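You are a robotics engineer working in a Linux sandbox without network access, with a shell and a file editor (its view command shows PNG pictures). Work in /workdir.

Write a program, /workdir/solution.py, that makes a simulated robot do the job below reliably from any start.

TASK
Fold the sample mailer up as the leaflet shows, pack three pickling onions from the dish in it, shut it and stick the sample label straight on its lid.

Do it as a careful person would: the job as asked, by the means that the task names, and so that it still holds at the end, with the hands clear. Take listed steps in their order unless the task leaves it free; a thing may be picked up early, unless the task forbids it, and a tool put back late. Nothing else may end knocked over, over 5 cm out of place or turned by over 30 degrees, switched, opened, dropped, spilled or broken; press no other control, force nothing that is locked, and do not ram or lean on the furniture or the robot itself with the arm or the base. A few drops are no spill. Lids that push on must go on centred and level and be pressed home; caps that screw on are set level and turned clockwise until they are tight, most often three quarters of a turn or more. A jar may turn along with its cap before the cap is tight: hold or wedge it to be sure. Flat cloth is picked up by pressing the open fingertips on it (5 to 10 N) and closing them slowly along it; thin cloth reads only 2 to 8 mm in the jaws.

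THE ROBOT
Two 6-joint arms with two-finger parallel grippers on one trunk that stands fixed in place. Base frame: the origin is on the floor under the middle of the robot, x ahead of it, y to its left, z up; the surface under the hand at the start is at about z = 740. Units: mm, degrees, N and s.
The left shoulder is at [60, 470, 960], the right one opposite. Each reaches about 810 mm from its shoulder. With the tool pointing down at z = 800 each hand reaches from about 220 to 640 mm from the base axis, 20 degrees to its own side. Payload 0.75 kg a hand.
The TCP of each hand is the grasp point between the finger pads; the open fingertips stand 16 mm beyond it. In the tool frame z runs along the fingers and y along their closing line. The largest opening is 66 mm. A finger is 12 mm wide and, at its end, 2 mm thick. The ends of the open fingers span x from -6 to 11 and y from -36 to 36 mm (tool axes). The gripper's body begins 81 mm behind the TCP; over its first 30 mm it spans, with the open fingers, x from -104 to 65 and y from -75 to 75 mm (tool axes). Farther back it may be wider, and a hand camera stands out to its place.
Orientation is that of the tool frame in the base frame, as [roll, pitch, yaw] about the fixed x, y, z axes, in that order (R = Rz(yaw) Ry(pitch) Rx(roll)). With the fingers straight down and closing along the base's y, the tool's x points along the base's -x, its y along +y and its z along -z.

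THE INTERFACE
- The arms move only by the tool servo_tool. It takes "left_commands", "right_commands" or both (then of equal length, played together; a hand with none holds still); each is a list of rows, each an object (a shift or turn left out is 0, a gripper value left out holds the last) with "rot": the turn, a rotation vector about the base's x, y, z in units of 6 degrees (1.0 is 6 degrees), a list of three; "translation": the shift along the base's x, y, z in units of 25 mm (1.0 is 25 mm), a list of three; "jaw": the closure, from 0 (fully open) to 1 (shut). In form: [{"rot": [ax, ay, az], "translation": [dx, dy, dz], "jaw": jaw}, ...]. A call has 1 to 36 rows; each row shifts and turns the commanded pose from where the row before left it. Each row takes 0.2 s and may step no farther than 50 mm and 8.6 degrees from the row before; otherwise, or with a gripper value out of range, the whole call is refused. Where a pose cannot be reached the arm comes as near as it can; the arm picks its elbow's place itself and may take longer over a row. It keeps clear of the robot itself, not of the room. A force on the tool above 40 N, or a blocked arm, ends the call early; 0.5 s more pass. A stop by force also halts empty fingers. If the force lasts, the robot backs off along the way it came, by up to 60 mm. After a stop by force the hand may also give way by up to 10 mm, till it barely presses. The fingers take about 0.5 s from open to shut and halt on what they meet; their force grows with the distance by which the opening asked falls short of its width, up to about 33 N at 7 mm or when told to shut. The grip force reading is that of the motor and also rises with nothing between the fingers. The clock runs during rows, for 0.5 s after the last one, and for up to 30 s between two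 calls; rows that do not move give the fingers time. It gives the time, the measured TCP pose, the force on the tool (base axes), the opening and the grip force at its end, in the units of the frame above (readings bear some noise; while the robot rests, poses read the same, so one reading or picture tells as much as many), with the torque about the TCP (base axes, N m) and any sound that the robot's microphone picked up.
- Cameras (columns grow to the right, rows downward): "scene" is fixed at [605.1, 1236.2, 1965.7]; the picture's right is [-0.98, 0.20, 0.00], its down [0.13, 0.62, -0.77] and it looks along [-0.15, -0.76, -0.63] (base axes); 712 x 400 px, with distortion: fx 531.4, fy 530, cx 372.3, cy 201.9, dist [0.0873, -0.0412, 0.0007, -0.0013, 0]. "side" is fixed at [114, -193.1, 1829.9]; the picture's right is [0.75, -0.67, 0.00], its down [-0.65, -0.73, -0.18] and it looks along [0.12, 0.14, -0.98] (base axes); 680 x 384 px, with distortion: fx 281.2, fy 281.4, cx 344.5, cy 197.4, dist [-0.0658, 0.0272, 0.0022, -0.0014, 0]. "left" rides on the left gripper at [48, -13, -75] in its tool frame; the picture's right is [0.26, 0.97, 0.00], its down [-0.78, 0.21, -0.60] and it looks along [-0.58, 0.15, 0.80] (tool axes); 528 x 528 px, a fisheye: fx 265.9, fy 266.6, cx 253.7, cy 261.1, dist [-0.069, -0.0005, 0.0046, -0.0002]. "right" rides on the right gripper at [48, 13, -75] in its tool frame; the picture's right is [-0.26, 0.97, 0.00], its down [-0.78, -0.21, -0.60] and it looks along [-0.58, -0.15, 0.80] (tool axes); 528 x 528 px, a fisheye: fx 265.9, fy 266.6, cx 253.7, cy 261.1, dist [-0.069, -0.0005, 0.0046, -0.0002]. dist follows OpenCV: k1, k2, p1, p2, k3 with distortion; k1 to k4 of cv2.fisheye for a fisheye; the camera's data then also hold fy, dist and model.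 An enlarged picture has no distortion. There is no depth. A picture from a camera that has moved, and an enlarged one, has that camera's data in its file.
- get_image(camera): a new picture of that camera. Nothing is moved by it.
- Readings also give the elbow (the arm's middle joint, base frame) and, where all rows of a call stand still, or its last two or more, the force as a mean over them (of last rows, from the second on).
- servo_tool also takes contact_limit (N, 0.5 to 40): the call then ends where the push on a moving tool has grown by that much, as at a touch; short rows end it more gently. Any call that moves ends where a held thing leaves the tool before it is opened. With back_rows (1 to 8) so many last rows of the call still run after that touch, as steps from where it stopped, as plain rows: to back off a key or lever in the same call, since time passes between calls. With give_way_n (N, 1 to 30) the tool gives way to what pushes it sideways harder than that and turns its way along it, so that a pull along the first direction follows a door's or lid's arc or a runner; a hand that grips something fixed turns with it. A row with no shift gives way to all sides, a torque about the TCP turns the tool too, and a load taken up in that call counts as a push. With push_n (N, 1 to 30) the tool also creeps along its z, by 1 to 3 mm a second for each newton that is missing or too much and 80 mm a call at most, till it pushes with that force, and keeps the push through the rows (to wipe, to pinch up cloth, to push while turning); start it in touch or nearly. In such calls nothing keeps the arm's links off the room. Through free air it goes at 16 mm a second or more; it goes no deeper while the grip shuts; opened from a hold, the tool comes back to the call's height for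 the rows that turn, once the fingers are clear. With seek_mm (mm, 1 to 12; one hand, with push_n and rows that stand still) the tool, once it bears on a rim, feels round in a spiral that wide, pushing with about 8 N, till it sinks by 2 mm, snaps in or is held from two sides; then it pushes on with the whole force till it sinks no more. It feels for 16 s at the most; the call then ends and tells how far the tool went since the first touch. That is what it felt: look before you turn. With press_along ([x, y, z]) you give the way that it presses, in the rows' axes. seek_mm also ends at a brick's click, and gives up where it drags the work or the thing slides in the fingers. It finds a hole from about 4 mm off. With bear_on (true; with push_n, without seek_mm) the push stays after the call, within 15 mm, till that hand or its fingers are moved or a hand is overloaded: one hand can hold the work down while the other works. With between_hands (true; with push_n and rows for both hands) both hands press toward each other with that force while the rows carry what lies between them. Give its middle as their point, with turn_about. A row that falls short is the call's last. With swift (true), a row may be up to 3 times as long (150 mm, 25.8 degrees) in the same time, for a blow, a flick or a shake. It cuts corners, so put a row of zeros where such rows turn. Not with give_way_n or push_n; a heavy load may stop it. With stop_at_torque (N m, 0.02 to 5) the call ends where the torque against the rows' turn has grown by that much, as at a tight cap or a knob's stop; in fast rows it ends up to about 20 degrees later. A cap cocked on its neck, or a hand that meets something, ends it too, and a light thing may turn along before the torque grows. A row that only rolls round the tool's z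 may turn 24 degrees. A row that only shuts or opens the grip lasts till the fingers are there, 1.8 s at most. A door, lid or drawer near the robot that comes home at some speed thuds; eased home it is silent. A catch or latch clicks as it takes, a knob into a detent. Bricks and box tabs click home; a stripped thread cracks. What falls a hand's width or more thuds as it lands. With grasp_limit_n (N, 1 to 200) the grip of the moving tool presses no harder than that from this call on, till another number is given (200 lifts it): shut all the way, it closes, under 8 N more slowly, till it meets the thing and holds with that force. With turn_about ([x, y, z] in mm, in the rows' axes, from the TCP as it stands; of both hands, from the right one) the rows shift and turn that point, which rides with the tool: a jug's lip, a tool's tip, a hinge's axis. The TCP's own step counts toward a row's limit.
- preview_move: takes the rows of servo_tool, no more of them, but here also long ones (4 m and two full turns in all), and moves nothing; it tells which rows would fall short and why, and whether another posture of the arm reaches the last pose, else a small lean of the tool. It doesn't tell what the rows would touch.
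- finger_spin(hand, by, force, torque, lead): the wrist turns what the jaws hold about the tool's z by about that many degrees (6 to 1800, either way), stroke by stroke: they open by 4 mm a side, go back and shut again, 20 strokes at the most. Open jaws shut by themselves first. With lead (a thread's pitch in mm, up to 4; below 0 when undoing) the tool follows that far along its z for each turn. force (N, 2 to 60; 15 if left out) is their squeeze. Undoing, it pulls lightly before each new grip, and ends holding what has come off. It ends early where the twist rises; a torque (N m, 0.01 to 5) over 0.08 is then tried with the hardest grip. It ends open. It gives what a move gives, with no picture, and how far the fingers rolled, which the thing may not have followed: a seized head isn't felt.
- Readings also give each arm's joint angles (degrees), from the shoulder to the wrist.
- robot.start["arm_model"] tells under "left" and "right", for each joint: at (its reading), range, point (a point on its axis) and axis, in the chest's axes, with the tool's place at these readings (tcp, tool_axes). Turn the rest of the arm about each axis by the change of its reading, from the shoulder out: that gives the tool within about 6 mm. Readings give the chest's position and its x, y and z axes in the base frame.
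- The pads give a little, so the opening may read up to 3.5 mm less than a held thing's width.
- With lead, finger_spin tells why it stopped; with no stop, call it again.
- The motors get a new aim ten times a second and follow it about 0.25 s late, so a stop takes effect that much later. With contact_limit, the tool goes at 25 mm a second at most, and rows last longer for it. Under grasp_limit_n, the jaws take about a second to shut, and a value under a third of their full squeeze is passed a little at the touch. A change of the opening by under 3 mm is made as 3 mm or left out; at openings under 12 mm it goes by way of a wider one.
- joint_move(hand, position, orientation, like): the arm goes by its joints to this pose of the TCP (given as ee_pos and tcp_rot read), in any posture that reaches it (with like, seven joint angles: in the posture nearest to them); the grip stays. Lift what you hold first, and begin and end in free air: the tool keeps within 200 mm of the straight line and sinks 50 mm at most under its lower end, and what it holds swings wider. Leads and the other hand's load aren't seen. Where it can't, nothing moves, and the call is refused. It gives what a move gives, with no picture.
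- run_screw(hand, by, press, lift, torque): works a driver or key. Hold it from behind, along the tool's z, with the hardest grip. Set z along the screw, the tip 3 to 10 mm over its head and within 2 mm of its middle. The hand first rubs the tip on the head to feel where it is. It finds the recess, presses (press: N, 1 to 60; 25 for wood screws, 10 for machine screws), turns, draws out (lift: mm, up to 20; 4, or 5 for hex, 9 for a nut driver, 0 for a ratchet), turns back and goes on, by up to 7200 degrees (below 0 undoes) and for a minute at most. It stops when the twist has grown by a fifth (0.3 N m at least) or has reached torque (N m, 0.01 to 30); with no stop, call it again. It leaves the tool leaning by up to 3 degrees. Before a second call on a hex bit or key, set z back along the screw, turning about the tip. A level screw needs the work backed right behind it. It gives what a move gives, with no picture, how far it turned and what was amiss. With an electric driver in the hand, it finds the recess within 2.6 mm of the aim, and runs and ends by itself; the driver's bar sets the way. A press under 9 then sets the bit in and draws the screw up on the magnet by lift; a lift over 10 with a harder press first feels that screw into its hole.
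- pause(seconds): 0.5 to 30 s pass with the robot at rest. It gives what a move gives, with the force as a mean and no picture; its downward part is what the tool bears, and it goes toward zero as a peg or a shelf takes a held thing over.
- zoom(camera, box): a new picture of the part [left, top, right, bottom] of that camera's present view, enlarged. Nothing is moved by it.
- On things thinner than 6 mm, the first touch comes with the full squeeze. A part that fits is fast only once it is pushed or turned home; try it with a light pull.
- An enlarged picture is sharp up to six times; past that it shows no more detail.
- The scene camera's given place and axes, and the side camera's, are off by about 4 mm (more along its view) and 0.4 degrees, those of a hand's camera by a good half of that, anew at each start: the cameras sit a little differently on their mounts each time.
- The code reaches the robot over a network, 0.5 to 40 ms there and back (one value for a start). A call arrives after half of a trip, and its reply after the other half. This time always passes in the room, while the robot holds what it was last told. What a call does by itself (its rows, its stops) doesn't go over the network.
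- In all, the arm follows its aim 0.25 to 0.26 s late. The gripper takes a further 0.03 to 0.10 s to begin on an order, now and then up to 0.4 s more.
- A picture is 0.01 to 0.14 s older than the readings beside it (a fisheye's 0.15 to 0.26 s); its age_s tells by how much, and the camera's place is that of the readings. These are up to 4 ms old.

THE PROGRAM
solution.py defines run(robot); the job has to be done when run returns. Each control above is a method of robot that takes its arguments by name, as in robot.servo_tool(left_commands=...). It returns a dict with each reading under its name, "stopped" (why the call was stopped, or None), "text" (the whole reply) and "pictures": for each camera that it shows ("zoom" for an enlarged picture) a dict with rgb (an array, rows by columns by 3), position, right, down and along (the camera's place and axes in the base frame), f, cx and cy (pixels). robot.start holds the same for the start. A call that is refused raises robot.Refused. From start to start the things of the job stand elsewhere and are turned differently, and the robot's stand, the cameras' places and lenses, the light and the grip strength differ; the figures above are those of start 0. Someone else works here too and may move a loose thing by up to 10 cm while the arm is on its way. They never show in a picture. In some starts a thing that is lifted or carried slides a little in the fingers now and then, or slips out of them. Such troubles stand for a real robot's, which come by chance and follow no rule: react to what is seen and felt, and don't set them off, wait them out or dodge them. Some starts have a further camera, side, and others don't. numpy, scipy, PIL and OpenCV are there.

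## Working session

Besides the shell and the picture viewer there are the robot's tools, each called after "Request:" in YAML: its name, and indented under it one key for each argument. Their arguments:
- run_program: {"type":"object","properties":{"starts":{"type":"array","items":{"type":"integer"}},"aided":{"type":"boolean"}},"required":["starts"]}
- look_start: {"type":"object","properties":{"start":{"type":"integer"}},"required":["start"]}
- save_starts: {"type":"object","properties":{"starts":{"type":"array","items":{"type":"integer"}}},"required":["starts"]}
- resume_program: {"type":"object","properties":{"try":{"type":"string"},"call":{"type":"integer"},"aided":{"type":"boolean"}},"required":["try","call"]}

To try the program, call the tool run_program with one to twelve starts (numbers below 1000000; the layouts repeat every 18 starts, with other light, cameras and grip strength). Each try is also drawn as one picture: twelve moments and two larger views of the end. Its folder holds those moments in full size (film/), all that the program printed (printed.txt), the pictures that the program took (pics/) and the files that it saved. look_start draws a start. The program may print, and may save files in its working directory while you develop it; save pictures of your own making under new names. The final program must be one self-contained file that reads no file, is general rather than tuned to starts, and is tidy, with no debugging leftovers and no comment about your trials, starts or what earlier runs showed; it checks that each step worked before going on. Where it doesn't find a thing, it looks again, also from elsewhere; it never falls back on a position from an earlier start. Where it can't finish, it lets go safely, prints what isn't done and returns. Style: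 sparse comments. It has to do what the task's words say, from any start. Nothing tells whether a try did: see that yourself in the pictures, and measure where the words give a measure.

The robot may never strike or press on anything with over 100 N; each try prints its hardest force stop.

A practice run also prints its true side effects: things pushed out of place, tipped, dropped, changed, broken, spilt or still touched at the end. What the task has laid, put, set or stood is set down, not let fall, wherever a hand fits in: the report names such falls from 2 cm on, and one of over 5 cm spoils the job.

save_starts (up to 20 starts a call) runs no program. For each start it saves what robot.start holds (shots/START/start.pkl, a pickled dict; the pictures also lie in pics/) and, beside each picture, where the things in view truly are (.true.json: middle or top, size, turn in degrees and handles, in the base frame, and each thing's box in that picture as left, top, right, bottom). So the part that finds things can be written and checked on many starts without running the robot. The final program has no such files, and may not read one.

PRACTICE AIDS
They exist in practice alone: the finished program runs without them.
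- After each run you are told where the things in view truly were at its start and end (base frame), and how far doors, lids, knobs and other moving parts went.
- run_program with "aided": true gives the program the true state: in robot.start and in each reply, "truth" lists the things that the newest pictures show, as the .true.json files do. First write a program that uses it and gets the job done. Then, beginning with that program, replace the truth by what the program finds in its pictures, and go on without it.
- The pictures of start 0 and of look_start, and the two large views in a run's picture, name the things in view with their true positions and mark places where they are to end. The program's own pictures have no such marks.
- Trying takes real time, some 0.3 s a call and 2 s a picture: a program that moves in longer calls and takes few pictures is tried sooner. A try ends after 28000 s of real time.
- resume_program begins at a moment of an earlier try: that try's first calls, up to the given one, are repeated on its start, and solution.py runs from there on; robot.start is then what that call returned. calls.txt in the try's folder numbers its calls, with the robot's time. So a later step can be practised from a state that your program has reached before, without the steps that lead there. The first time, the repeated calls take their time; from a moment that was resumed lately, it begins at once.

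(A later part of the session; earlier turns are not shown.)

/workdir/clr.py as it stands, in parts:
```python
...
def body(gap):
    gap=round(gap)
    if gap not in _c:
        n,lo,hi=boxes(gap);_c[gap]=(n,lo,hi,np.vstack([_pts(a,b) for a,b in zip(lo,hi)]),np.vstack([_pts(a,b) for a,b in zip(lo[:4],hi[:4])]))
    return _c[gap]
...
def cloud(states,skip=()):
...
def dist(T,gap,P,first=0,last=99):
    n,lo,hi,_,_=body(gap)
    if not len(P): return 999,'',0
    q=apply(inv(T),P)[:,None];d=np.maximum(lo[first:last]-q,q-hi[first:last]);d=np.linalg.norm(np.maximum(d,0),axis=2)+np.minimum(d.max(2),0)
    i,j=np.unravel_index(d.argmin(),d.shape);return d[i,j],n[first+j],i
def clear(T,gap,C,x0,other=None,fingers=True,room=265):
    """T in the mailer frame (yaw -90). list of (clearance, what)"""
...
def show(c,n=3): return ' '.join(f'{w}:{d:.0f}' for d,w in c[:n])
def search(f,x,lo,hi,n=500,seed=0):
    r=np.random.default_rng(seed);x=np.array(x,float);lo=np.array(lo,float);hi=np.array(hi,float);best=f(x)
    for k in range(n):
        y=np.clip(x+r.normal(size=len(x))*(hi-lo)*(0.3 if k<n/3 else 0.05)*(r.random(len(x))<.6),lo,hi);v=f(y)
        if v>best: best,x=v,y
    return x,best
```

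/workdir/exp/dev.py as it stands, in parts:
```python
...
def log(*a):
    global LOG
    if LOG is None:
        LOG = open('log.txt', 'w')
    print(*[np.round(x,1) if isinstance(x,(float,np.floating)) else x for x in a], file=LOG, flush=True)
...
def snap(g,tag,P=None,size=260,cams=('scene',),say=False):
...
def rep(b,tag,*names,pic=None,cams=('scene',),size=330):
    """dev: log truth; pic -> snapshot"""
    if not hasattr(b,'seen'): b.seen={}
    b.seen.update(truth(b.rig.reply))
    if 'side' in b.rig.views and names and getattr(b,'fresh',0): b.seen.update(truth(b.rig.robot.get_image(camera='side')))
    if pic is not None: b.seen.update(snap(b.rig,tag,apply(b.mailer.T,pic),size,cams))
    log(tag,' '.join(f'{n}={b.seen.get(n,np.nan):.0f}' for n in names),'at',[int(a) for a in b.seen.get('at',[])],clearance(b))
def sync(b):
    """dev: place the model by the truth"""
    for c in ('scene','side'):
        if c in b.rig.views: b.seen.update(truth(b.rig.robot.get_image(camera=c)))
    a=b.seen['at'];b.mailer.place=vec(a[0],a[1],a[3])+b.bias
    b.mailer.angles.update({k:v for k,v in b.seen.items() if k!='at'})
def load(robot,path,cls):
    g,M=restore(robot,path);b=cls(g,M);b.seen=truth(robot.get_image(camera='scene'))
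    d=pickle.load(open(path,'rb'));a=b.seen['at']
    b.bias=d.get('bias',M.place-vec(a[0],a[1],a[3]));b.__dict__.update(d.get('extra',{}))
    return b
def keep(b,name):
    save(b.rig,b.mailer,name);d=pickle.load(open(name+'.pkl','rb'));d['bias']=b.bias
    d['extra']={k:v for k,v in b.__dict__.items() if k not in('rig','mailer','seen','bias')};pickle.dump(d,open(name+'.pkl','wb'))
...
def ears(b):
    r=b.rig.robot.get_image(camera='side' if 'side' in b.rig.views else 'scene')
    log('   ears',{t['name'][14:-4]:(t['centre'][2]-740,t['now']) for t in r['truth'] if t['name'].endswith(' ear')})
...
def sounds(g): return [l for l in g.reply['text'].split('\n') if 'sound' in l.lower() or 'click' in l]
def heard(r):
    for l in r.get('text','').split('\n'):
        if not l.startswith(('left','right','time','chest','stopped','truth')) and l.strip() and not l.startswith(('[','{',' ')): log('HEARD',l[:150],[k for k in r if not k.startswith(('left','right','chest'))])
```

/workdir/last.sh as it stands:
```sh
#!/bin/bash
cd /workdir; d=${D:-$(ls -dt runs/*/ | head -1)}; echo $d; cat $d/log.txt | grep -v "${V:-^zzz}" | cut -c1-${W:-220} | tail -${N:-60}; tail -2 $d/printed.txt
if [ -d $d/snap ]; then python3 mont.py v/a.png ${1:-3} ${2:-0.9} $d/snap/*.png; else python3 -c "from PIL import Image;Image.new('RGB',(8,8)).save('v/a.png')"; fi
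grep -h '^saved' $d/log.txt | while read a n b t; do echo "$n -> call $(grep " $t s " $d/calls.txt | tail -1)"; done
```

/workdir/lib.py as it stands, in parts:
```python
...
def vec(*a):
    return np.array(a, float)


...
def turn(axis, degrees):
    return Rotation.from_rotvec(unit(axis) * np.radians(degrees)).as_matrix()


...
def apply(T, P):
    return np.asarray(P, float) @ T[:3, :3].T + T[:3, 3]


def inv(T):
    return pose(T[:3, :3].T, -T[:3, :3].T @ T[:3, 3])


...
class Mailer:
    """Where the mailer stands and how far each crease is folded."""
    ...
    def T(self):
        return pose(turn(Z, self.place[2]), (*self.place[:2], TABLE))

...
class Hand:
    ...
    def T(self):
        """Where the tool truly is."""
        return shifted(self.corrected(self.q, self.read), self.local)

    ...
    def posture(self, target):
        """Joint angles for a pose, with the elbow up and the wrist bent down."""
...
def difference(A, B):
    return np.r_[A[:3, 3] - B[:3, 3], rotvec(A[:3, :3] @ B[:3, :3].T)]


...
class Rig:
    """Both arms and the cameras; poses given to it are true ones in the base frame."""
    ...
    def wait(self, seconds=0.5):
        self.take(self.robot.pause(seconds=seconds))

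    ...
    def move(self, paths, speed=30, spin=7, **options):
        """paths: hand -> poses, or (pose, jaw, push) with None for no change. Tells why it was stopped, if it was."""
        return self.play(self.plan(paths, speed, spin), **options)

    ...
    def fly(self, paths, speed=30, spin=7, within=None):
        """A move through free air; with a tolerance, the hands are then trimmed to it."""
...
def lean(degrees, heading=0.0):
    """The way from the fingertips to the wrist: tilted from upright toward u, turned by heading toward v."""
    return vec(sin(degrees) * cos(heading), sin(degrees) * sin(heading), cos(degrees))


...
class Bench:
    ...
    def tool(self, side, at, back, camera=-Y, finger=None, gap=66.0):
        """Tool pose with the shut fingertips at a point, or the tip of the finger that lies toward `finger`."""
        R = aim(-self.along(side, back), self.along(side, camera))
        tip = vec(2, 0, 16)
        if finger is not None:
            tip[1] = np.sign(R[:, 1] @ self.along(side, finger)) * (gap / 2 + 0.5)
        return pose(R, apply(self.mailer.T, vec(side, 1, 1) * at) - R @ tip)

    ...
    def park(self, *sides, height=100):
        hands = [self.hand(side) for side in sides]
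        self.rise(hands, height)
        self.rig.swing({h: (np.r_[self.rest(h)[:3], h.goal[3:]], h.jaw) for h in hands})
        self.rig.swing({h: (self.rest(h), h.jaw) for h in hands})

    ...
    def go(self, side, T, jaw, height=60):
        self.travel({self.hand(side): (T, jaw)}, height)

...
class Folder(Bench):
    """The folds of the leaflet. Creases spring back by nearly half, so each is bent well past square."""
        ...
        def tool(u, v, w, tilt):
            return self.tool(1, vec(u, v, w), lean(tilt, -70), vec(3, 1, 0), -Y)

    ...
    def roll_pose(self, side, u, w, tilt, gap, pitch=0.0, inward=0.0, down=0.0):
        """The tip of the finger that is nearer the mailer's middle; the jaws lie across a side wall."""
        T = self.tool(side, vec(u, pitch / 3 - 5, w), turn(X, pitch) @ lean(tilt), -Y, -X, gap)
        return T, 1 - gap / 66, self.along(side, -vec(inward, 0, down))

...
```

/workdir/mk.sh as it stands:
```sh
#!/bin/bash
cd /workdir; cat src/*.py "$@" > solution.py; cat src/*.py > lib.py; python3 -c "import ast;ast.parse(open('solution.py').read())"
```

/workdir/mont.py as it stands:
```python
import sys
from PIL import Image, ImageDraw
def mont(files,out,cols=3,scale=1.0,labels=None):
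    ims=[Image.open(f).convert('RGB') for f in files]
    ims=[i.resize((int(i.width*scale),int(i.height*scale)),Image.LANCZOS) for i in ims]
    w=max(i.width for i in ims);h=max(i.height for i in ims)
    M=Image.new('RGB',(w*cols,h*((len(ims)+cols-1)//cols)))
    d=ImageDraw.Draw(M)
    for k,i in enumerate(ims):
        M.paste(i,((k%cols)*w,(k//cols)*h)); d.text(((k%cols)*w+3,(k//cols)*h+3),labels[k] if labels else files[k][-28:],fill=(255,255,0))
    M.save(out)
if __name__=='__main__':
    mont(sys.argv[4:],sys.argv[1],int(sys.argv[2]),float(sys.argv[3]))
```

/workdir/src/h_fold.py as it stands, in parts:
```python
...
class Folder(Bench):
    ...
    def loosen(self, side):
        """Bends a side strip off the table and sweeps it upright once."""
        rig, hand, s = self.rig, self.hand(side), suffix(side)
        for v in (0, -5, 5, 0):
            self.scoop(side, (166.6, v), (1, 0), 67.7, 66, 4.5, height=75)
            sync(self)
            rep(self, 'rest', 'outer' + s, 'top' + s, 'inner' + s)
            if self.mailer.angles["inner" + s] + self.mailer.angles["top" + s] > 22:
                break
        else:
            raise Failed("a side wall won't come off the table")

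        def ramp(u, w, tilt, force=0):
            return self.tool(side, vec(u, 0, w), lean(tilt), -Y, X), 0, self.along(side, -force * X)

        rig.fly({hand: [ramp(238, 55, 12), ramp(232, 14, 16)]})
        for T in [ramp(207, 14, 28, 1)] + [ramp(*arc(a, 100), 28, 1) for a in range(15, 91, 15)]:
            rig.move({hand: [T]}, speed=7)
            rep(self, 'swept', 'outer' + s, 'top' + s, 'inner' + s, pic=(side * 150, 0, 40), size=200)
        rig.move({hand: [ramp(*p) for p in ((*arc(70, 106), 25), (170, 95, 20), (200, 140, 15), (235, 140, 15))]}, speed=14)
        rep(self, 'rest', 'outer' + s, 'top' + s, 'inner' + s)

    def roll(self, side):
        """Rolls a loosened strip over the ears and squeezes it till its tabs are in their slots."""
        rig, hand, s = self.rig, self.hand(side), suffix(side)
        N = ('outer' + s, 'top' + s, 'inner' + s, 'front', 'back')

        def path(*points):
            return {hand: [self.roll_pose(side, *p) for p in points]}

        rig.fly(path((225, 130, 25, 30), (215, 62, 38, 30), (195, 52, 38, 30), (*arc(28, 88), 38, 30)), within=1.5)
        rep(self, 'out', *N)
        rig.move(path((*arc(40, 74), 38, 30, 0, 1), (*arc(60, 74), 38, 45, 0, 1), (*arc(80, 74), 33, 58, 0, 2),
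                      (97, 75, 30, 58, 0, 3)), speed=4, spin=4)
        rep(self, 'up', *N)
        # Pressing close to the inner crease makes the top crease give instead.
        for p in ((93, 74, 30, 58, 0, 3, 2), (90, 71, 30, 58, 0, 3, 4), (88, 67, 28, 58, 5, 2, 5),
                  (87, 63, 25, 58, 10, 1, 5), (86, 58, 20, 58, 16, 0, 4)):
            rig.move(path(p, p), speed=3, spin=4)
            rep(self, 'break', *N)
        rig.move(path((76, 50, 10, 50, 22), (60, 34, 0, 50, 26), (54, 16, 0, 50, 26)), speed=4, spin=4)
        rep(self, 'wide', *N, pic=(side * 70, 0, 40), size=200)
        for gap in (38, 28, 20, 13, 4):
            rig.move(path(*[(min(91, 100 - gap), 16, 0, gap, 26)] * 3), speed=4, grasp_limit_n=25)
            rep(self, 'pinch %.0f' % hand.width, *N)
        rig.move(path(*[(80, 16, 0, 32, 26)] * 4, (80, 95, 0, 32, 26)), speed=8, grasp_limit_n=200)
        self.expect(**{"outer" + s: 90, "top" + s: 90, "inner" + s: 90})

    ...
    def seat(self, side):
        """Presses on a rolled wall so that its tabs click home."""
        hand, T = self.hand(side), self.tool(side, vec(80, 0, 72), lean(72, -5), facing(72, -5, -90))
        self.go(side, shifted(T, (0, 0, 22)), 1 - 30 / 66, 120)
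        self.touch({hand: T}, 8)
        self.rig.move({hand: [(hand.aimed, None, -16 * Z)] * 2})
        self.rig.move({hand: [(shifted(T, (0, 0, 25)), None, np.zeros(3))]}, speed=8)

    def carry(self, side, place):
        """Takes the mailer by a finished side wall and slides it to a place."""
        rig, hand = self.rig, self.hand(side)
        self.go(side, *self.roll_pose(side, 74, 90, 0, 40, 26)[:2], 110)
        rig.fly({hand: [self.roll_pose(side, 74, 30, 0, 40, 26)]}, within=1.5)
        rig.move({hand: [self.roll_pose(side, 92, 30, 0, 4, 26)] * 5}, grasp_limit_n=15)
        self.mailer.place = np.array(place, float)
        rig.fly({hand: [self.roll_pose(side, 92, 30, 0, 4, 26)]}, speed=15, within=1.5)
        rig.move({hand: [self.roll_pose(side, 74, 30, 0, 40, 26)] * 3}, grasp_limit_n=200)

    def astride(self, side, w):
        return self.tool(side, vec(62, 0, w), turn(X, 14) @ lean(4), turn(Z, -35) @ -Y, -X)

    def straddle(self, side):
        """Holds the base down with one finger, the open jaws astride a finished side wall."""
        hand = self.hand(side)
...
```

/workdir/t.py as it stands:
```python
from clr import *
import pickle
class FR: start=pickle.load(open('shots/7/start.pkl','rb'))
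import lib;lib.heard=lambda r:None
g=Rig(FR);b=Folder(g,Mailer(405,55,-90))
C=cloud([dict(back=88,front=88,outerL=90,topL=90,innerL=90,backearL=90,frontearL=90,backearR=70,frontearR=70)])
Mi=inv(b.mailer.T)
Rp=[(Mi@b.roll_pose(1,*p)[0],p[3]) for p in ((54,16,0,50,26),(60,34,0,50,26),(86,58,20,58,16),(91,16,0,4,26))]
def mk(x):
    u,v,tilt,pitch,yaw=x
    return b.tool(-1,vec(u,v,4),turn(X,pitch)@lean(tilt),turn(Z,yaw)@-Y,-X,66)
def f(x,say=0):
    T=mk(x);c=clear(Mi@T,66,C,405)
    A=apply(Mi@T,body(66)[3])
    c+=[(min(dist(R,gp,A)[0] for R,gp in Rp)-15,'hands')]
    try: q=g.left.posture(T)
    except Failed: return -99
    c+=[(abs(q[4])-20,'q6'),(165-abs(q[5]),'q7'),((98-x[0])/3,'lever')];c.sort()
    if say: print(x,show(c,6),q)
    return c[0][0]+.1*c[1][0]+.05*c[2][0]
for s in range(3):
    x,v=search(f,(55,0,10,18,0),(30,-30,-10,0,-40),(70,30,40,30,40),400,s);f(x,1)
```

```bash
cd /workdir; W=130 N=70 ./last.sh 4 0.5
```

```text
runs/084_start7/
   touch left [5.1 2.8 2.6] xy [ 1.1 -0. ] [-5.2  3.9  7.4]
HEARD heard: click, click ['stopped', 'text', 'time', 'heard', 'truth', 'pictures']
seat topL=92 innerL=88 front=88 back=87 at [422, -61, 741, -83, 0] 
HEARD stops so far: 1, the hardest at 40 N ['stopped', 'text', 'time', 'stops so far', 'stopped in row 2 (left hand)', 'truth', 'p
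STOP stopped in row 2 (left hand): the force on the tool passed its limit a
   touch left [10.7 10.6] xy [-0.5  1.6] [-0.8  1.2  3.2]
HEARD stops so far: 1, the hardest at 40 N ['stopped', 'text', 'time', 'stops so far', 'truth', 'pictures']
straddle topL=90 at [403, 56, 741, -90, 0] l:lump-wingL 12
saved s12 t 568.7
HEARD stops so far: 1, the hardest at 40 N ['stopped', 'text', 'time', 'stops so far', 'truth', 'pictures']
HEARD stops so far: 1, the hardest at 40 N ['stopped', 'text', 'time', 'stops so far', 'truth', 'pictures']
HEARD stops so far: 1, the hardest at 40 N ['stopped', 'text', 'time', 'stops so far', 'truth', 'pictures']
HEARD stops so far: 1, the hardest at 40 N ['stopped', 'text', 'time', 'stops so far', 'truth', 'pictures']
HEARD stops so far: 1, the hardest at 40 N ['stopped', 'text', 'time', 'stops so far', 'truth', 'pictures']
HEARD stops so far: 1, the hardest at 40 N ['stopped', 'text', 'time', 'stops so far', 'truth', 'pictures']
HEARD stops so far: 1, the hardest at 40 N ['stopped', 'text', 'time', 'stops so far', 'truth', 'pictures']
HEARD stops so far: 1, the hardest at 40 N ['stopped', 'text', 'time', 'stops so far', 'truth', 'pictures']
   touch right [6.2 1.7 1.7 1.7] xy [-1.7 -1.6] [-4.8 -4.9 14.4]
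HEARD stops so far: 2, the hardest at 41 N ['stopped', 'text', 'time', 'stops so far', 'stopped in row 1 (left hand)', 'truth', 'p
STOP stopped in row 1 (left hand): the force on the tool passed its limit a
HEARD stops so far: 2, the hardest at 41 N ['stopped', 'text', 'time', 'stops so far', 'truth', 'pictures']
    edge err [ 6.1 -0.6 -0.2] w 65.9 g 1.7 [403, 56, 741, -90, 0] innerL=89 outerL=90 topL=90
HEARD stops so far: 2, the hardest at 41 N ['stopped', 'text', 'time', 'stops so far', 'truth', 'pictures']
    seat err [0.1 0.8 0.7] w 28.9 g 2.6 [406, 72, 741, -91, 0] innerL=89 outerL=90 topL=90
HEARD stops so far: 2, the hardest at 41 N ['stopped', 'text', 'time', 'stops so far', 'truth', 'pictures']
HEARD stops so far: 2, the hardest at 41 N ['stopped', 'text', 'time', 'stops so far', 'truth', 'pictures']
    top 5 False err [ 8.6  4.1 -2. ] w 5.9 g 3.0 [408, 74, 741, -90, 0] innerL=89 outerL=90 innerR=16 topL=90 topR=16
HEARD stops so far: 2, the hardest at 41 N ['stopped', 'text', 'time', 'stops so far', 'truth', 'pictures']
rest outerR=-0 topR=1 innerR=1 at [408, 74, 741, -90, 0] 
HEARD stops so far: 2, the hardest at 41 N ['stopped', 'text', 'time', 'stops so far', 'truth', 'pictures']
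HEARD stops so far: 2, the hardest at 41 N ['stopped', 'text', 'time', 'stops so far', 'truth', 'pictures']
HEARD stops so far: 2, the hardest at 41 N ['stopped', 'text', 'time', 'stops so far', 'truth', 'pictures']
HEARD stops so far: 2, the hardest at 41 N ['stopped', 'text', 'time', 'stops so far', 'truth', 'pictures']
HEARD stops so far: 2, the hardest at 41 N ['stopped', 'text', 'time', 'stops so far', 'truth', 'pictures']
HEARD stops so far: 2, the hardest at 41 N ['stopped', 'text', 'time', 'stops so far', 'truth', 'pictures']
HEARD stops so far: 2, the hardest at 41 N ['stopped', 'text', 'time', 'stops so far', 'truth', 'pictures']
   touch right [4.9 2.3 0.9 0.2] xy [-2.1  0.5] [-4.8 -3.5  7.4]
HEARD stops so far: 2, the hardest at 41 N ['stopped', 'text', 'time', 'stops so far', 'truth', 'pictures']
HEARD stops so far: 2, the hardest at 41 N ['stopped', 'text', 'time', 'stops so far', 'truth', 'pictures']
    edge err [ 2.9 -1.4 -0.4] w 65.9 g 0.2 [408, 73, 741, -90, 0] innerL=89 outerL=90 topL=90
HEARD stops so far: 2, the hardest at 41 N ['stopped', 'text', 'time', 'stops so far', 'truth', 'pictures']
    seat err [3.2 2.8 0.3] w 50.3 g 3.5 [410, 76, 742, -89, 0] innerR=2 innerL=89 outerL=90 topR=2 topL=90
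HEARD stops so far: 2, the hardest at 41 N ['stopped', 'text', 'time', 'stops so far', 'truth', 'pictures']
HEARD stops so far: 2, the hardest at 41 N ['stopped', 'text', 'time', 'stops so far', 'truth', 'pictures']
    top 34 True err [7.8 5.3 0. ] w 34.8 g 3.2 [411, 77, 742, -89, 0] innerL=89 outerL=90 innerR=18 topL=90 topR=18
HEARD stops so far: 2, the hardest at 41 N ['stopped', 'text', 'time', 'stops so far', 'truth', 'pictures']
    top err [ 6.6  2.1 -3.4] w 3.0 g 5.9 [410, 77, 743, -89, 1] innerR=49 innerL=89 outerL=90 topL=90 topR=26 outerR=9
HEARD stops so far: 2, the hardest at 41 N ['stopped', 'text', 'time', 'stops so far', 'truth', 'pictures']
rest outerR=5 topR=13 innerR=27 at [409, 75, 755, -89, 8] 
HEARD stops so far: 2, the hardest at 41 N ['stopped', 'text', 'time', 'stops so far', 'truth', 'pictures']
HEARD stops so far: 2, the hardest at 41 N ['stopped', 'text', 'time', 'stops so far', 'truth', 'pictures']
swept outerR=1 topR=11 innerR=25 at [410, 74, 741, -89, 0] 
HEARD stops so far: 2, the hardest at 41 N ['stopped', 'text', 'time', 'stops so far', 'truth', 'pictures']
swept outerR=5 topR=14 innerR=30 at [411, 75, 742, -89, 0] 
HEARD stops so far: 2, the hardest at 41 N ['stopped', 'text', 'time', 'stops so far', 'truth', 'pictures']
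swept outerR=6 topR=14 innerR=31 at [412, 75, 749, -88, 4] 
HEARD stops so far: 2, the hardest at 41 N ['stopped', 'text', 'time', 'stops so far', 'truth', 'pictures']
swept outerR=9 topR=19 innerR=38 at [413, 75, 754, -87, 7] 
HEARD stops so far: 2, the hardest at 41 N ['stopped', 'text', 'time', 'stops so far', 'truth', 'pictures']
swept outerR=9 topR=30 innerR=55 at [414, 76, 759, -87, 10] 
HEARD stops so far: 2, the hardest at 41 N ['stopped', 'text', 'time', 'stops so far', 'truth', 'pictures']
swept outerR=9 topR=58 innerR=54 at [414, 76, 760, -86, 11] 
HEARD stops so far: 2, the hardest at 41 N ['stopped', 'text', 'time', 'stops so far', 'truth', 'pictures']
swept outerR=9 topR=58 innerR=54 at [415, 77, 741, -86, 0] 
HEARD stops so far: 2, the hardest at 41 N ['stopped', 'text', 'time', 'stops so far', 'truth', 'pictures']
rest outerR=9 topR=58 innerR=54 at [415, 77, 741, -86, 0] 
saved s13 t 627.5
s12 -> call 401 568.7 s get_image
s13 -> call 458 627.5 s servo_tool
```

View /workdir/v/a.png

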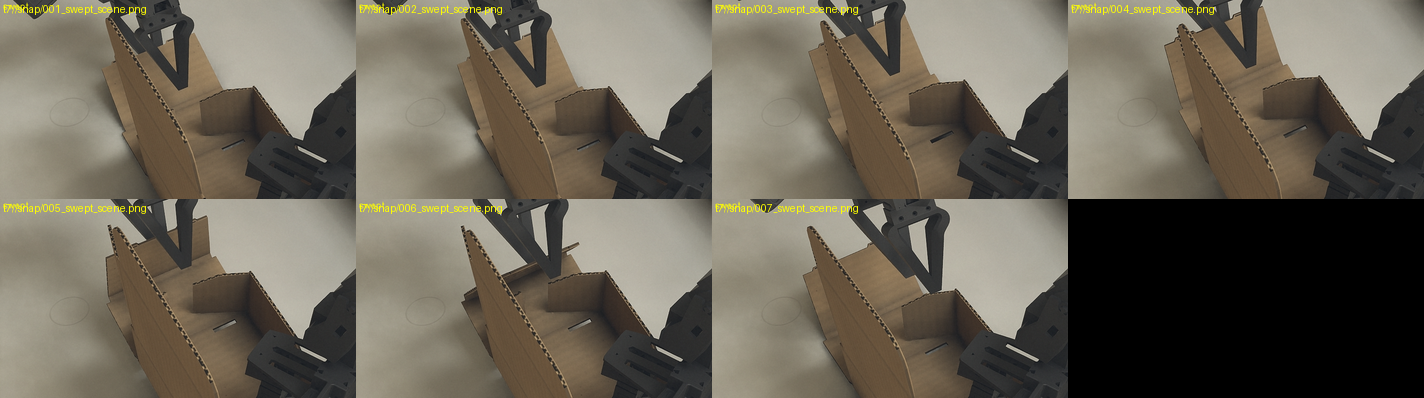

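```bash
cd /workdir; python3 - <<'E'
s=open('exp/dev.py').read()
i=s.index('def heard(')
s=s[:i]+'''def heard(r):
    if r.get('heard'): log('HEARD',r['heard'])
'''
open('exp/dev.py','w').write(s)
E
sed -n '380,402p' runs/084_start7/calls.txt | cut -c1-100 | tr '\n' ';'
cat > exp/e24.py <<'E'

def run(robot):
    b=load(robot,'/workdir/runs/084_start7/s12.pkl',Folder);g=b.rig;L,R=g.hands
    log(L.local,L.force,apply(inv(b.mailer.T),L.T[:3,3]),L.width,difference(L.command,L.read),L.q)
    snap(g,'a',apply(b.mailer.T,(-90,0,50)),200,('scene','side','left'))
E
./mk.sh exp/dev.py exp/e24.py
```

```text
380 537.5 s get_image;381 538.5 s servo_tool;382 541.0 s servo_tool;383 547.1 s servo_tool;384 549.1 s servo_tool;385 550.0 s servo_tool;386 551.0 s servo_tool;387 551.9 s servo_tool;388 552.8 s servo_tool;389 554.0 s servo_tool;390 554.9 s servo_tool;391 558.2 s servo_tool;392 560.6 s servo_tool;393 561.7 s servo_tool;394 561.7 s get_image;395 561.7 s get_image;396 563.7 s servo_tool;397 564.6 s servo_tool;398 566.0 s servo_tool;399 567.2 s servo_tool;400 568.7 s servo_tool;401 568.7 s get_image;402 570.5 s servo_tool;
```

Request:
resume_program:
  try: "084_start7"
  call: 401
  aided: true

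```text
start 7: the program ran to its end; ended at 570 s after 5 calls; force stops 1, the hardest at 40 N; side effects: kit bench is still touched; picture: runs/085_start7/film.png
truly, at the start (base frame, mm): sample mailer middle [338.0, -23.0, 741.0], turned -60.0 degrees; pickling onion middle [272.0, 278.0, 764.0], turned -90.0 degrees; sample mailer inside top [341.0, -21.0, 743.0], turned -60.0 degrees; pickling onion middle [348.0, 272.0, 765.0], turned -90.0 degrees; pickling onion middle [424.0, 277.0, 763.0], turned -90.0 degrees; sample label middle [338.0, -425.0, 815.0], turned -69.0 degrees; sample mailer front wall middle [261.0, -67.0, 741.0], turned to 0.0 degrees (shut 90.0, open 0.0); sample mailer right outer wall middle [403.0, -136.0, 741.0], turned to -0.0 degrees (shut 90.0, open 0.0); sample mailer right front ear middle [322.0, -170.0, 741.0], turned to -0.0 degrees (shut 90.0, open 0.0); dish middle [348.0, 277.0, 749.0], turned -90.0 degrees; sample mailer right wall top middle [421.0, -167.0, 741.0], turned to 0.0 degrees (shut 90.0, open 0.0); sample mailer left back ear middle [353.0, 125.0, 741.0], turned to 0.0 degrees (shut 90.0, open 0.0); sample mailer left lid wing middle [435.0, 162.0, 741.0], turned to 0.0 degrees (shut 90.0, open 0.0); sample mailer back wall middle [415.0, 22.0, 741.0], turned to -0.0 degrees (shut 90.0, open 0.0); sample mailer right back ear middle [473.0, -83.0, 741.0], turned to 0.0 degrees (shut 90.0, open 0.0); sample mailer right inner wall middle [439.0, -198.0, 741.0], turned to 0.0 degrees (shut 90.0, open 0.0)
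truly, at the end (base frame, mm): sample mailer middle [408.0, 56.0, 741.0], turned -90.0 degrees; pickling onion middle [272.0, 278.0, 764.0], turned -90.0 degrees; sample mailer inside top [412.0, 56.0, 743.0], turned -90.0 degrees; pickling onion middle [350.0, 256.0, 761.0], turned -105.0 degrees; pickling onion middle [424.0, 277.0, 763.0], turned -90.0 degrees; sample label middle [338.0, -425.0, 815.0], turned -69.0 degrees; sample mailer left front ear middle [375.0, 151.0, 774.0], turned to 89.5 degrees (shut 90.0, open 0.0); sample mailer left inner wall middle [408.0, 147.0, 775.0], turned to 89.1 degrees (shut 90.0, open 0.0); sample mailer left outer wall middle [408.0, 154.0, 774.0], turned to 89.6 degrees (shut 90.0, open 0.0); sample mailer left wall top middle [408.0, 151.0, 807.0], turned to 90.3 degrees (shut 90.0, open 0.0); sample mailer left back ear middle [440.0, 151.0, 774.0], turned to 89.5 degrees (shut 90.0, open 0.0); sample mailer front wall middle [350.0, 55.0, 774.0], turned to 87.6 degrees (shut 90.0, open 0.0); sample mailer back wall middle [466.0, 56.0, 774.0], turned to 87.7 degrees (shut 90.0, open 0.0); dish middle [348.0, 277.0, 749.0], turned -90.0 degrees; sample mailer left lid wing middle [469.0, 167.0, 861.0], turned to -0.4 degrees (shut 90.0, open 0.0); label feeder middle [374.0, -411.0, 777.0], turned -69.0 degrees
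truly, parts that move: sample mailer front wall turns from 90 (shut) to 0 (open) degrees: 0 at the start, 0 to 87.6 on the way, 87.6 at the end; sample mailer right outer wall turns from 90 (shut) to 0 (open) degrees: -0 at the start, -0 to 0.7 on the way, 0.1 at the end; sample mailer right front ear turns from 90 (shut) to 0 (open) degrees: -0 at the start, -0 to 63.7 on the way, 63.7 at the end; sample mailer right wall top turns from 90 (shut) to 0 (open) degrees: 0 at the start, 0 to 0.3 on the way, 0.2 at the end; sample mailer left back ear turns from 90 (shut) to 0 (open) degrees: 0 at the start, 0 to 89.5 on the way, 89.5 at the end; sample mailer left lid wing turns from 90 (shut) to 0 (open) degrees: 0 at the start, -0.4 to 0 on the way, -0.4 at the end; sample mailer back wall turns from 90 (shut) to 0 (open) degrees: -0 at the start, -0 to 87.7 on the way, 87.7 at the end; sample mailer right back ear turns from 90 (shut) to 0 (open) degrees: 0 at the start, 0 to 57.6 on the way, 57.6 at the end
```

```bash
cd /workdir; W=230 N=70 ./last.sh 3 0.9
```

```text
runs/085_start7/
[  0.    0.  -10.8   0.    0.    0. ] [-4.3  5.1 36.4] [-92.4 -22.7  12.9] 65.1 [ -7.9  10.4 -18.2   2.2   1.8   0.8] [ 48.4  32.9 104.7 -15.2  33.   93.6]
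```

View /workdir/v/a.png

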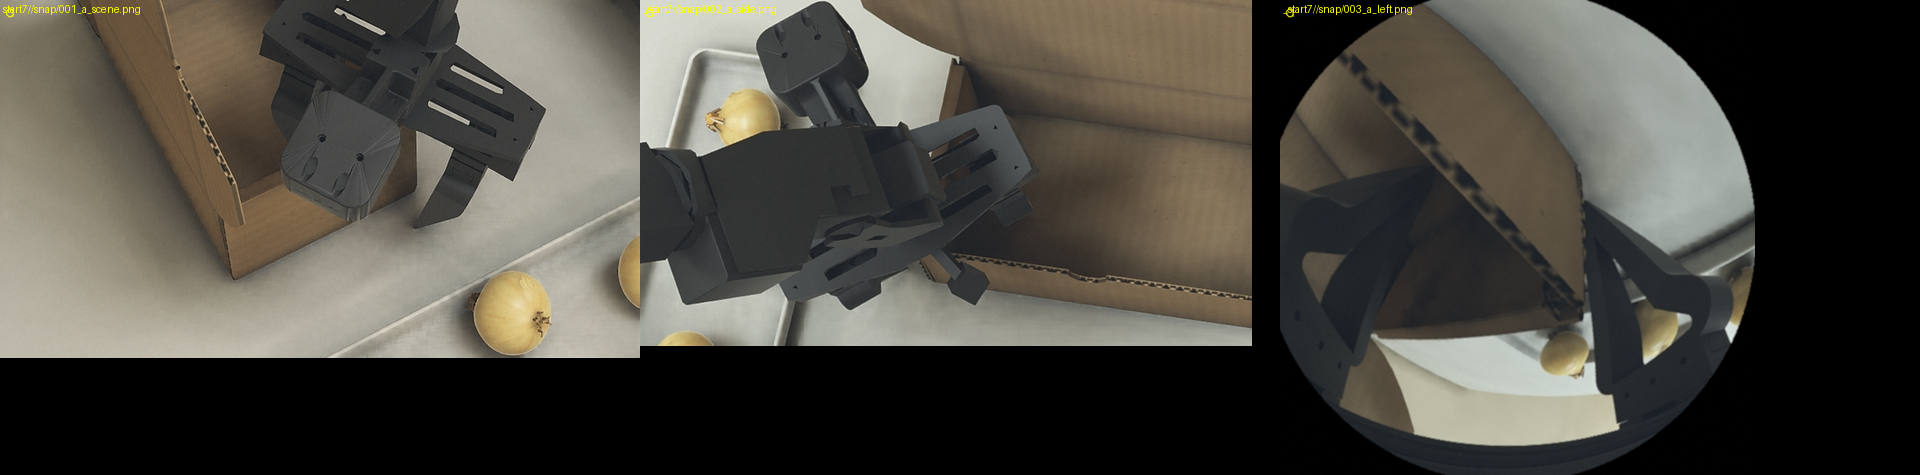

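```bash
cd /workdir; python3 - <<'E'
s=open('t.py').read()
s=s.replace("    c+=[(abs(q[4])","    c+=[((apply(Mi@T,[(2,33.5,16),(2,-33.5,16)])[:,2].max()-2)*2,'B')]\n    c+=[(abs(q[4])")
s=s.replace("(55,0,10,18,0),(30,-30,-10,0,-40),(70,30,40,30,40),400","(55,0,-5,10,0),(30,-35,-20,-10,-60),(75,30,40,30,60),500")
open('t.py','w').write(s)
E
python3 t.py
```

```text
[ 65.5 -11.5   3.5  10.9 -32.4] B:4 f5--innerL:10 lever:11 hands:11 q6:12 table:73 [ 48.   33.7 105.1 -10.8  31.6  89.6]
[ 50.4 -28.4  11.9   0.3 -43. ] B:4 f5--topL:11 hands:12 q6:14 lever:16 table:76 [ 45.   34.2 104.3  14.9  33.6  75.6]
[ 51.4 -30.6   8.4 -10.  -50.6] B:9 f6--topL:10 hands:10 lever:16 q6:30 q7:82 [43.4 37.8 95.3 17.2 49.5 82.7]
```

```bash
cd /workdir; python3 - <<'E'
s=open('t.py').read()
s=s.replace("(apply(Mi@T,[(2,33.5,16),(2,-33.5,16)])[:,2].max()-2)*2","(min(apply(Mi@T,[(2,33.5,16),(2,-33.5,16)]).tolist())[2]-3)*2")
open('t.py','w').write(s)
E
python3 t.py
```

```text
[60.3 -5.6  5.8 17.9 46.6] f5--front:-2 hands:9 q6:9 lever:13 B:23 table:71 [ 46.2  35.5 100.3 -18.3  28.7  13.2]
[ 61.9 -33.7   1.1  -7.2 -49.2] hands:9 f5--topL:10 lever:12 B:13 q6:32 q7:74 [46.  37.5 94.6  7.5 52.4 90.5]
[ 56.2 -35.    5.3 -10.  -48.6] f6--innerL:10 hands:11 B:11 lever:14 q6:32 q7:81 [44.3 37.8 94.8 13.8 51.7 84.2]
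```

```bash
cd /workdir; cat > t.py <<'E'
from clr import *
import pickle
class FR: start=pickle.load(open('shots/7/start.pkl','rb'))
import lib;lib.heard=lambda r:None
g=Rig(FR);b=Folder(g,Mailer(405,55,-90))
C=cloud([dict(back=88,front=88,outerL=90,topL=90,innerL=90,backearL=90,frontearL=90,backearR=70,frontearR=70)])
Mi=inv(b.mailer.T)
Rp=[(Mi@b.roll_pose(1,*p)[0],p[3]) for p in ((58,16,0,46,26),(60,34,0,50,26),(86,58,20,58,16),(91,16,0,4,26))]
def mk(x):
    u,v,tilt,pitch,yaw=x
    R=turn(X,pitch)
    return b.tool(-1,vec(u,v,4),R@lean(tilt),R@turn(Y,tilt)@turn(Z,yaw)@-Y)
def f(x,say=0):
    T=mk(x);c=clear(Mi@T,0,C,405)
    A=apply(Mi@T,body(0)[3])
    c+=[(min(dist(R,gp,A)[0] for R,gp in Rp)-12,'hands')]
    try: q=g.left.posture(T)
    except Failed: return -99
    c+=[(abs(q[4])-20,'q6'),(165-abs(q[5]),'q7'),((98-x[0])/3,'lever')];c.sort()
    if say: print(x,show(c,6),q)
    return c[0][0]+.1*c[1][0]+.05*c[2][0]
for y in (-90,-45,45,90,150):
    x,v=search(f,(45,0,5,12,y),(10,-10,-15,-10,y-40),(75,10,40,30,y+40),300,0);f(x,1)
E
python3 t.py
```

```text
[  37.    -5.    17.5    6.  -125.3] f5--topL:-2 hands:-1 q6:10 q7:10 lever:20 table:79 [ 44.5  38.1  96.8  17.1  29.7 155.1]
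[ 75.   -7.    1.    8.1 -47. ] f4+-innerL:-4 hands:6 lever:8 q6:22 q7:65 table:83 [47.3 38.3 93.7 -7.8 42.  99.7]
[66.5  4.7  5.7 10.2 56.1] f4+-topL:-3 hands:4 lever:10 q6:16 table:76 onions:131 [46.5 38.3 94.3 -5.8 36.4 -5.8]
[ 22.2 -10.   23.6   5.3  61.4] f6+-innerL:-2 hands:-0 q6:7 lever:25 table:56 q7:121 [ 44.1  38.6  97.3  30.3  26.9 -43.6]
[ 67.5  -9.   39.8  -3.2 190. ] f1--innerL:-5 lever:10 q6:17 q7:24 table:25 onions:64 [ 31.3  38.5 107.3  72.   36.7 141.2]
```

```bash
cd /workdir; python3 - <<'E'
s=open('src/h_fold.py').read()
i=s.index('    def carry(')
s=s[:i]+'''    def carry(self, side, place):
        """Takes the mailer by a finished side wall, slides it to a place and holds it down there."""
        rig, hand = self.rig, self.hand(side)
        self.go(side, *self.roll_pose(side, 74, 90, 0, 40, 26)[:2], 110)
        rig.fly({hand: [self.roll_pose(side, 74, 30, 0, 40, 26)]}, within=1.5)
        rig.move({hand: [self.roll_pose(side, 92, 30, 0, 4, 26)] * 5}, grasp_limit_n=15)
        self.mailer.place = np.array(place, float)
        rig.fly({hand: [self.roll_pose(side, 92, 30, 0, 4, 26)]}, speed=15, within=1.5)
        rig.move({hand: [(hand.aimed, 1, -14 * Z)] * 2}, grasp_limit_n=200)

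    def let_go(self, side):
        rig, hand = self.rig, self.hand(side)
        rig.move({hand: [(hand.aimed, None, np.zeros(3))] + [self.roll_pose(side, 74, 30, 0, 40, 26)] * 3})
        rig.fly({hand: [self.roll_pose(side, 74, 95, 0, 40, 26)]})
'''
s=s.replace("rep(self, 'swept', 'outer' + s, 'top' + s, 'inner' + s, pic=(side * 150, 0, 40), size=200)","rep(self, 'swept', 'outer' + s, 'top' + s, 'inner' + s)")
s=s.replace("(60, 34, 0, 50, 26), (54, 16, 0, 50, 26)","(60, 34, 0, 48, 26), (56, 16, 0, 48, 26)")
open('src/h_fold.py','w').write(s)
E
cat > exp/e23.py <<'E'

def run(robot):
    b=load(robot,'/workdir/runs/082_start7/s11.pkl',Folder);g=b.rig;L,R=g.hands;sync(b);b.fresh=1
    b.park(1);b.seat(-1);sync(b);rep(b,'seat','topL','innerL','front','back')
    b.carry(-1,vec(405,55,-90));sync(b);rep(b,'held','topL');keep(b,'s12')
    b.loosen(1);keep(b,'s13')
    if b.seen['outerR']<15: return
    b.roll(1);keep(b,'s14')
    b.let_go(-1);b.park(-1);sync(b)
    b.seat(1);sync(b);rep(b,'seat','topR','innerR','front','back',pic=(0,0,40))
    b.park(1);sync(b);keep(b,'s15')
E
./mk.sh exp/dev.py exp/e23.py
```

```text
(no output)
```

Request:
resume_program:
  try: "082_start7"
  call: 356
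  aided: true

```text
start 7: the program ran to its end; ended at 602 s after 77 calls; force stops 0; side effects: ship box left side is still touched; ship box left inner is still touched; picture: runs/086_start7/film.png
truly, at the start (base frame, mm): sample mailer middle [338.0, -23.0, 741.0], turned -60.0 degrees; pickling onion middle [272.0, 278.0, 764.0], turned -90.0 degrees; sample mailer inside top [341.0, -21.0, 743.0], turned -60.0 degrees; pickling onion middle [348.0, 272.0, 765.0], turned -90.0 degrees; pickling onion middle [424.0, 277.0, 763.0], turned -90.0 degrees; sample label middle [338.0, -425.0, 815.0], turned -69.0 degrees; sample mailer front wall middle [261.0, -67.0, 741.0], turned to 0.0 degrees (shut 90.0, open 0.0); sample mailer right outer wall middle [403.0, -136.0, 741.0], turned to -0.0 degrees (shut 90.0, open 0.0); sample mailer right front ear middle [322.0, -170.0, 741.0], turned to -0.0 degrees (shut 90.0, open 0.0); dish middle [348.0, 277.0, 749.0], turned -90.0 degrees; sample mailer right wall top middle [421.0, -167.0, 741.0], turned to 0.0 degrees (shut 90.0, open 0.0); sample mailer left back ear middle [353.0, 125.0, 741.0], turned to 0.0 degrees (shut 90.0, open 0.0); sample mailer left lid wing middle [435.0, 162.0, 741.0], turned to 0.0 degrees (shut 90.0, open 0.0); sample mailer back wall middle [415.0, 22.0, 741.0], turned to -0.0 degrees (shut 90.0, open 0.0); sample mailer right back ear middle [473.0, -83.0, 741.0], turned to 0.0 degrees (shut 90.0, open 0.0); sample mailer right inner wall middle [439.0, -198.0, 741.0], turned to 0.0 degrees (shut 90.0, open 0.0)
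truly, at the end (base frame, mm): sample mailer middle [402.0, 57.0, 742.0], turned -89.0 degrees; pickling onion middle [272.0, 278.0, 764.0], turned -90.0 degrees; sample mailer inside top [406.0, 57.0, 743.0], turned -89.0 degrees; pickling onion middle [350.0, 256.0, 761.0], turned -105.0 degrees; pickling onion middle [424.0, 277.0, 763.0], turned -90.0 degrees; sample label middle [338.0, -425.0, 815.0], turned -69.0 degrees; sample mailer left outer wall middle [401.0, 156.0, 774.0], turned to 89.6 degrees (shut 90.0, open 0.0); sample mailer left inner wall middle [401.0, 149.0, 774.0], turned to 87.3 degrees (shut 90.0, open 0.0); sample mailer left wall top middle [401.0, 152.0, 806.0], turned to 93.1 degrees (shut 90.0, open 0.0); sample mailer left front ear middle [369.0, 152.0, 774.0], turned to 89.5 degrees (shut 90.0, open 0.0); sample mailer left back ear middle [434.0, 152.0, 774.0], turned to 89.5 degrees (shut 90.0, open 0.0); sample mailer left lid wing middle [463.0, 169.0, 861.0], turned to -0.4 degrees (shut 90.0, open 0.0); sample mailer front wall middle [345.0, 56.0, 774.0], turned to 87.8 degrees (shut 90.0, open 0.0); sample mailer back wall middle [460.0, 58.0, 774.0], turned to 87.7 degrees (shut 90.0, open 0.0); sample mailer right lid wing middle [460.0, -53.0, 862.0], turned to 12.9 degrees (shut 90.0, open 0.0); dish middle [348.0, 277.0, 749.0], turned -90.0 degrees
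truly, parts that move: sample mailer front wall turns from 90 (shut) to 0 (open) degrees: 0 at the start, 0 to 87.8 on the way, 87.8 at the end; sample mailer right outer wall turns from 90 (shut) to 0 (open) degrees: -0 at the start, -0.1 to 8.8 on the way, 8.7 at the end; sample mailer right front ear turns from 90 (shut) to 0 (open) degrees: -0 at the start, -0 to 63.7 on the way, 63.7 at the end; sample mailer right wall top turns from 90 (shut) to 0 (open) degrees: 0 at the start, 0 to 74.5 on the way, 74.5 at the end; sample mailer left back ear turns from 90 (shut) to 0 (open) degrees: 0 at the start, 0 to 90 on the way, 89.5 at the end; sample mailer left lid wing turns from 90 (shut) to 0 (open) degrees: 0 at the start, -0.4 to 0 on the way, -0.4 at the end; sample mailer back wall turns from 90 (shut) to 0 (open) degrees: -0 at the start, -0 to 87.7 on the way, 87.7 at the end; sample mailer right back ear turns from 90 (shut) to 0 (open) degrees: 0 at the start, 0 to 58 on the way, 58 at the end
```

```bash
cd /workdir; W=130 N=70 ./last.sh 4 0.7
```

```text
runs/086_start7/
   touch left [6.3 2.7 2.6] xy [1.4 0.1] [-6.   4.6  7.2]
HEARD click, click
seat topL=93 innerL=86 front=88 back=87 at [422, -61, 741, -83, 0] 
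held topL=93 at [402, 56, 741, -90, 0] 
saved s12 t 563.9
   touch right [7.3 3.8 2.4 2.4] xy [1.6 1.6] [-1.2 -1.5 12. ]
    edge err [ 2.7  2.4 -0.5] w 65.9 g 1.7 [402, 56, 741, -90, 0] outerL=90 innerL=88 topL=93
    seat err [ 2.8  2.3 -0.6] w 55.1 g 3.1 [402, 56, 742, -90, 0] outerL=90 innerL=88 topL=93
    top 46 True err [ 7.6  3.  -1.9] w 46.6 g 3.3 [402, 57, 741, -90, 0] outerL=90 innerL=88 topL=93 innerR=14 topR=15
    top err [ 3.6 -0.6 -6.2] w 6.7 g 0.9 [402, 57, 742, -90, 0] outerL=90 innerL=88 topL=93 innerR=19 topR=58 outerR=9
rest outerR=nan topR=27 innerR=6 at [402, 57, 742, -90, 0] 
swept outerR=0 topR=28 innerR=7 at [402, 57, 741, -90, 0] 
swept outerR=4 topR=34 innerR=8 at [402, 57, 742, -90, 0] 
swept outerR=9 topR=39 innerR=9 at [402, 57, 743, -90, 1] 
swept outerR=9 topR=55 innerR=14 at [403, 57, 747, -89, 3] 
swept outerR=9 topR=74 innerR=16 at [403, 57, 747, -89, 3] 
swept outerR=9 topR=74 innerR=16 at [403, 57, 742, -89, 1] 
swept outerR=9 topR=74 innerR=16 at [402, 57, 742, -89, 0] 
rest outerR=9 topR=74 innerR=16 at [402, 57, 742, -89, 0] 
saved s13 t 601.8
s12 -> call 395 563.9 s servo_tool
s13 -> call 433 601.8 s get_image
```

View /workdir/v/a.png

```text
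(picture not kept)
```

```bash
cd /workdir; grep -v 'touch\|HEARD' runs/076_start7/log.txt | cut -c1-150 | sed -n '1,22p'; grep -v 'touch\|HEARD' runs/081_start7/log.txt | cut -c1-150 | head -5; python3 -c "
import pickle
for f in ('047_start7/s7','076_start7/s9','086_start7/s12'):
    d=pickle.load(open(f'runs/{f}.pkl','rb'));print({k:round(v) for k,v in d['M']['angles'].items()})"
```

```text
    edge err [-3.4  1.3 -0.4] w 65.9 g 1.2 [412, -28, 741, -82, 0] 
    seat err [-0.1 -3.2 -0.3] w 57.7 g 3.5 [412, -29, 741, -82, 0] 
    top 53 True err [-4.4 -2.  -4. ] w 53.6 g 2.9 [412, -29, 741, -82, 0] innerL=13 topL=13
    top err [-0.1 -2.3 -0.1] w 30.7 g 1.1 [413, -29, 741, -82, 0] innerL=70 topL=12
rest outerL=0 topL=6 innerL=32 at [413, -29, 741, -82, 0] 
swept outerL=59 topL=15 innerL=58 at [413, -29, 741, -82, 0] 
rest outerL=59 topL=7 innerL=32 at [413, -29, 741, -82, 0] 
rolled outerL=67 topL=12 innerL=49 front=71 back=67 at [413, -29, 741, -82, 0] 
saved s8 t 428.1
   ears {'right front': (32.0, 65.8), 'right back': (37.0, 67.6), 'left back': (37.0, 70.6), 'left front': (32.0, 86.8)}
   ears {'right back': (32.0, 77.3), 'right front': (32.0, 72.8)}
square w 46 g 0.0 err [ 1.7 -2.2 -3.8][] outerL=38 topL=8 innerL=36 at [423, -72, 741, -80, 0] r:rail-wingR 7
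saved s9 t 460.4
[108.  80.  35.] w 56 g 0.0 err [ 3.2 -2.   0.4][] outerL=76 topL=13 innerL=49 at [423, -72, 741, -80, 0] r:rail-wingR 4
[95 79 35] w 56 g 0.1 err [ 4.2 -2.2  2.3][] outerL=85 topL=13 innerL=49 at [423, -72, 741, -80, 0] r:rail-wingR 4
[89 77 35] w 59 g 0.1 err [ 4.4 -2.3  2.1][] outerL=90 topL=14 innerL=50 at [423, -72, 741, -80, 0] r:rail-wingR 3
[84 74 33] w 59 g 0.2 err [ 4.1 -3.5  1.7][] outerL=90 topL=20 innerL=65 at [423, -72, 741, -80, 0] r:rail-wingR 3
[80 68 30] w 60 g 1.2 err [ 5.2 -5.2  3.5][] outerL=90 topL=23 innerL=76 at [423, -72, 741, -80, 0] r:rail-wingR 3
[78 60 22] w 45 g 1.0 err [ 6.4 -6.   5. ][] outerL=88 topL=24 innerL=92 at [423, -72, 741, -80, 0] r:rail-wingR 2
[76 50 12] w 32 g 0.3 err [ 4.9 -5.9  3.5][] outerL=87 topL=22 innerL=114 at [423, -72, 741, -80, 0] r:rail-wingR 2
STOP stopped in row 4 (left hand): the held thing left the tool; the comman
[78 40  6] w 24 g 0.8 err [ 3.9 -4.4  0.8][] outerL=90 topL=18 innerL=135 at [423, -72, 741, -80, 0] l:lump-tuck 8 r:rail-wingR 2
loose w 48 g 0.5 err [ 1.3 -2.   0.4][] outerL=88 topL=84 innerL=60 front=89 back=nan at [423, -64, 741, -83, 0] r:rail-wingR 1
38 w 38 g 0.4 err [-0.7 -3.6 -4. ][] outerL=88 topL=85 innerL=70 front=89 back=nan at [422, -64, 742, -82, 0] r:rail-wingR 0
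28 w 26 g 1.2 err [ 0.8 -3.3 -2.3][] outerL=89 topL=89 innerL=75 front=89 back=86 at [423, -65, 743, -83, 1] r:rail-wingR 1
20 w 21 g 4.5 err [ 1.5 -2.2 -0.8][] outerL=89 topL=79 innerL=90 front=89 back=86 at [423, -64, 744, -83, 1] r:rail-wingR 1
STOP stopped in row 4 (left hand): the held thing left the tool; the comman
{'front': 71, 'back': 70, 'lid': 0, 'tuck': 0, 'outerR': 0, 'topR': 0, 'innerR': 0, 'backearR': 67, 'frontearR': 66, 'wingR': 10, 'outerL': 0, 'topL': -1, 'innerL': 1, 'backearL': 66, 'frontearL': 77, 'wingL': 0}
{'front': 92, 'back': 92, 'lid': 0, 'tuck': 0, 'outerR': 0, 'topR': 0, 'innerR': 0, 'backearR': 77, 'frontearR': 73, 'wingR': 10, 'outerL': 38, 'topL': 8, 'innerL': 36, 'backearL': 66, 'frontearL': 77, 'wingL': 0}
{'front': 88, 'back': 88, 'lid': 0, 'tuck': 0, 'outerR': 0, 'topR': 0, 'innerR': 0, 'backearR': 58, 'frontearR': 64, 'wingR': 13, 'outerL': 90, 'topL': 93, 'innerL': 88, 'backearL': 90, 'frontearL': 90, 'wingL': 0}
```

```bash
cd /workdir; cat > exp/e24.py <<'E'

def run(robot):
    b=load(robot,'/workdir/runs/086_start7/s12.pkl',Folder);g=b.rig;L,R=g.hands;b.fresh=1
    def tool(u,v,w,tilt=25): return b.tool(1,vec(u,v,w),turn(X,12)@lean(tilt),-Y)
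    b.go(1,tool(140,0,70),1,80)
    g.fly({R:[tool(138,3,14)]},within=1.5)
    for u in (110,95,80,68,58):
        g.move({R:[tool(u,3,14,10)]*2},speed=6);rep(b,str(u),'frontearR','backearR',pic=(90,0,40) if u in(95,58) else None,size=200);ears(b)
    g.wait(8)
    g.move({R:[tool(130,3,14,10),tool(140,0,80)]},speed=20)
    for k in range(4): ears(b);g.wait(2)
E
./mk.sh exp/dev.py exp/e24.py;  ANG="dict(back=88,front=88,outerL=90,topL=90,innerL=90)" LIM=6 python3 dry.py | grep '!\|FAIL'
```

```text
  ! go>travel>swing 771 l:fing-outerL -2
  !  677 r:lump-wingR -9, r:fing-frontearR -5
  !  677 r:lump-wingR -13
  !  677 r:lump-wingR -17
  !  677 r:lump-wingR -19
  !  677 hands 2
  !  677 r:fing-frontearR -3, r:fing-backearR 5
```

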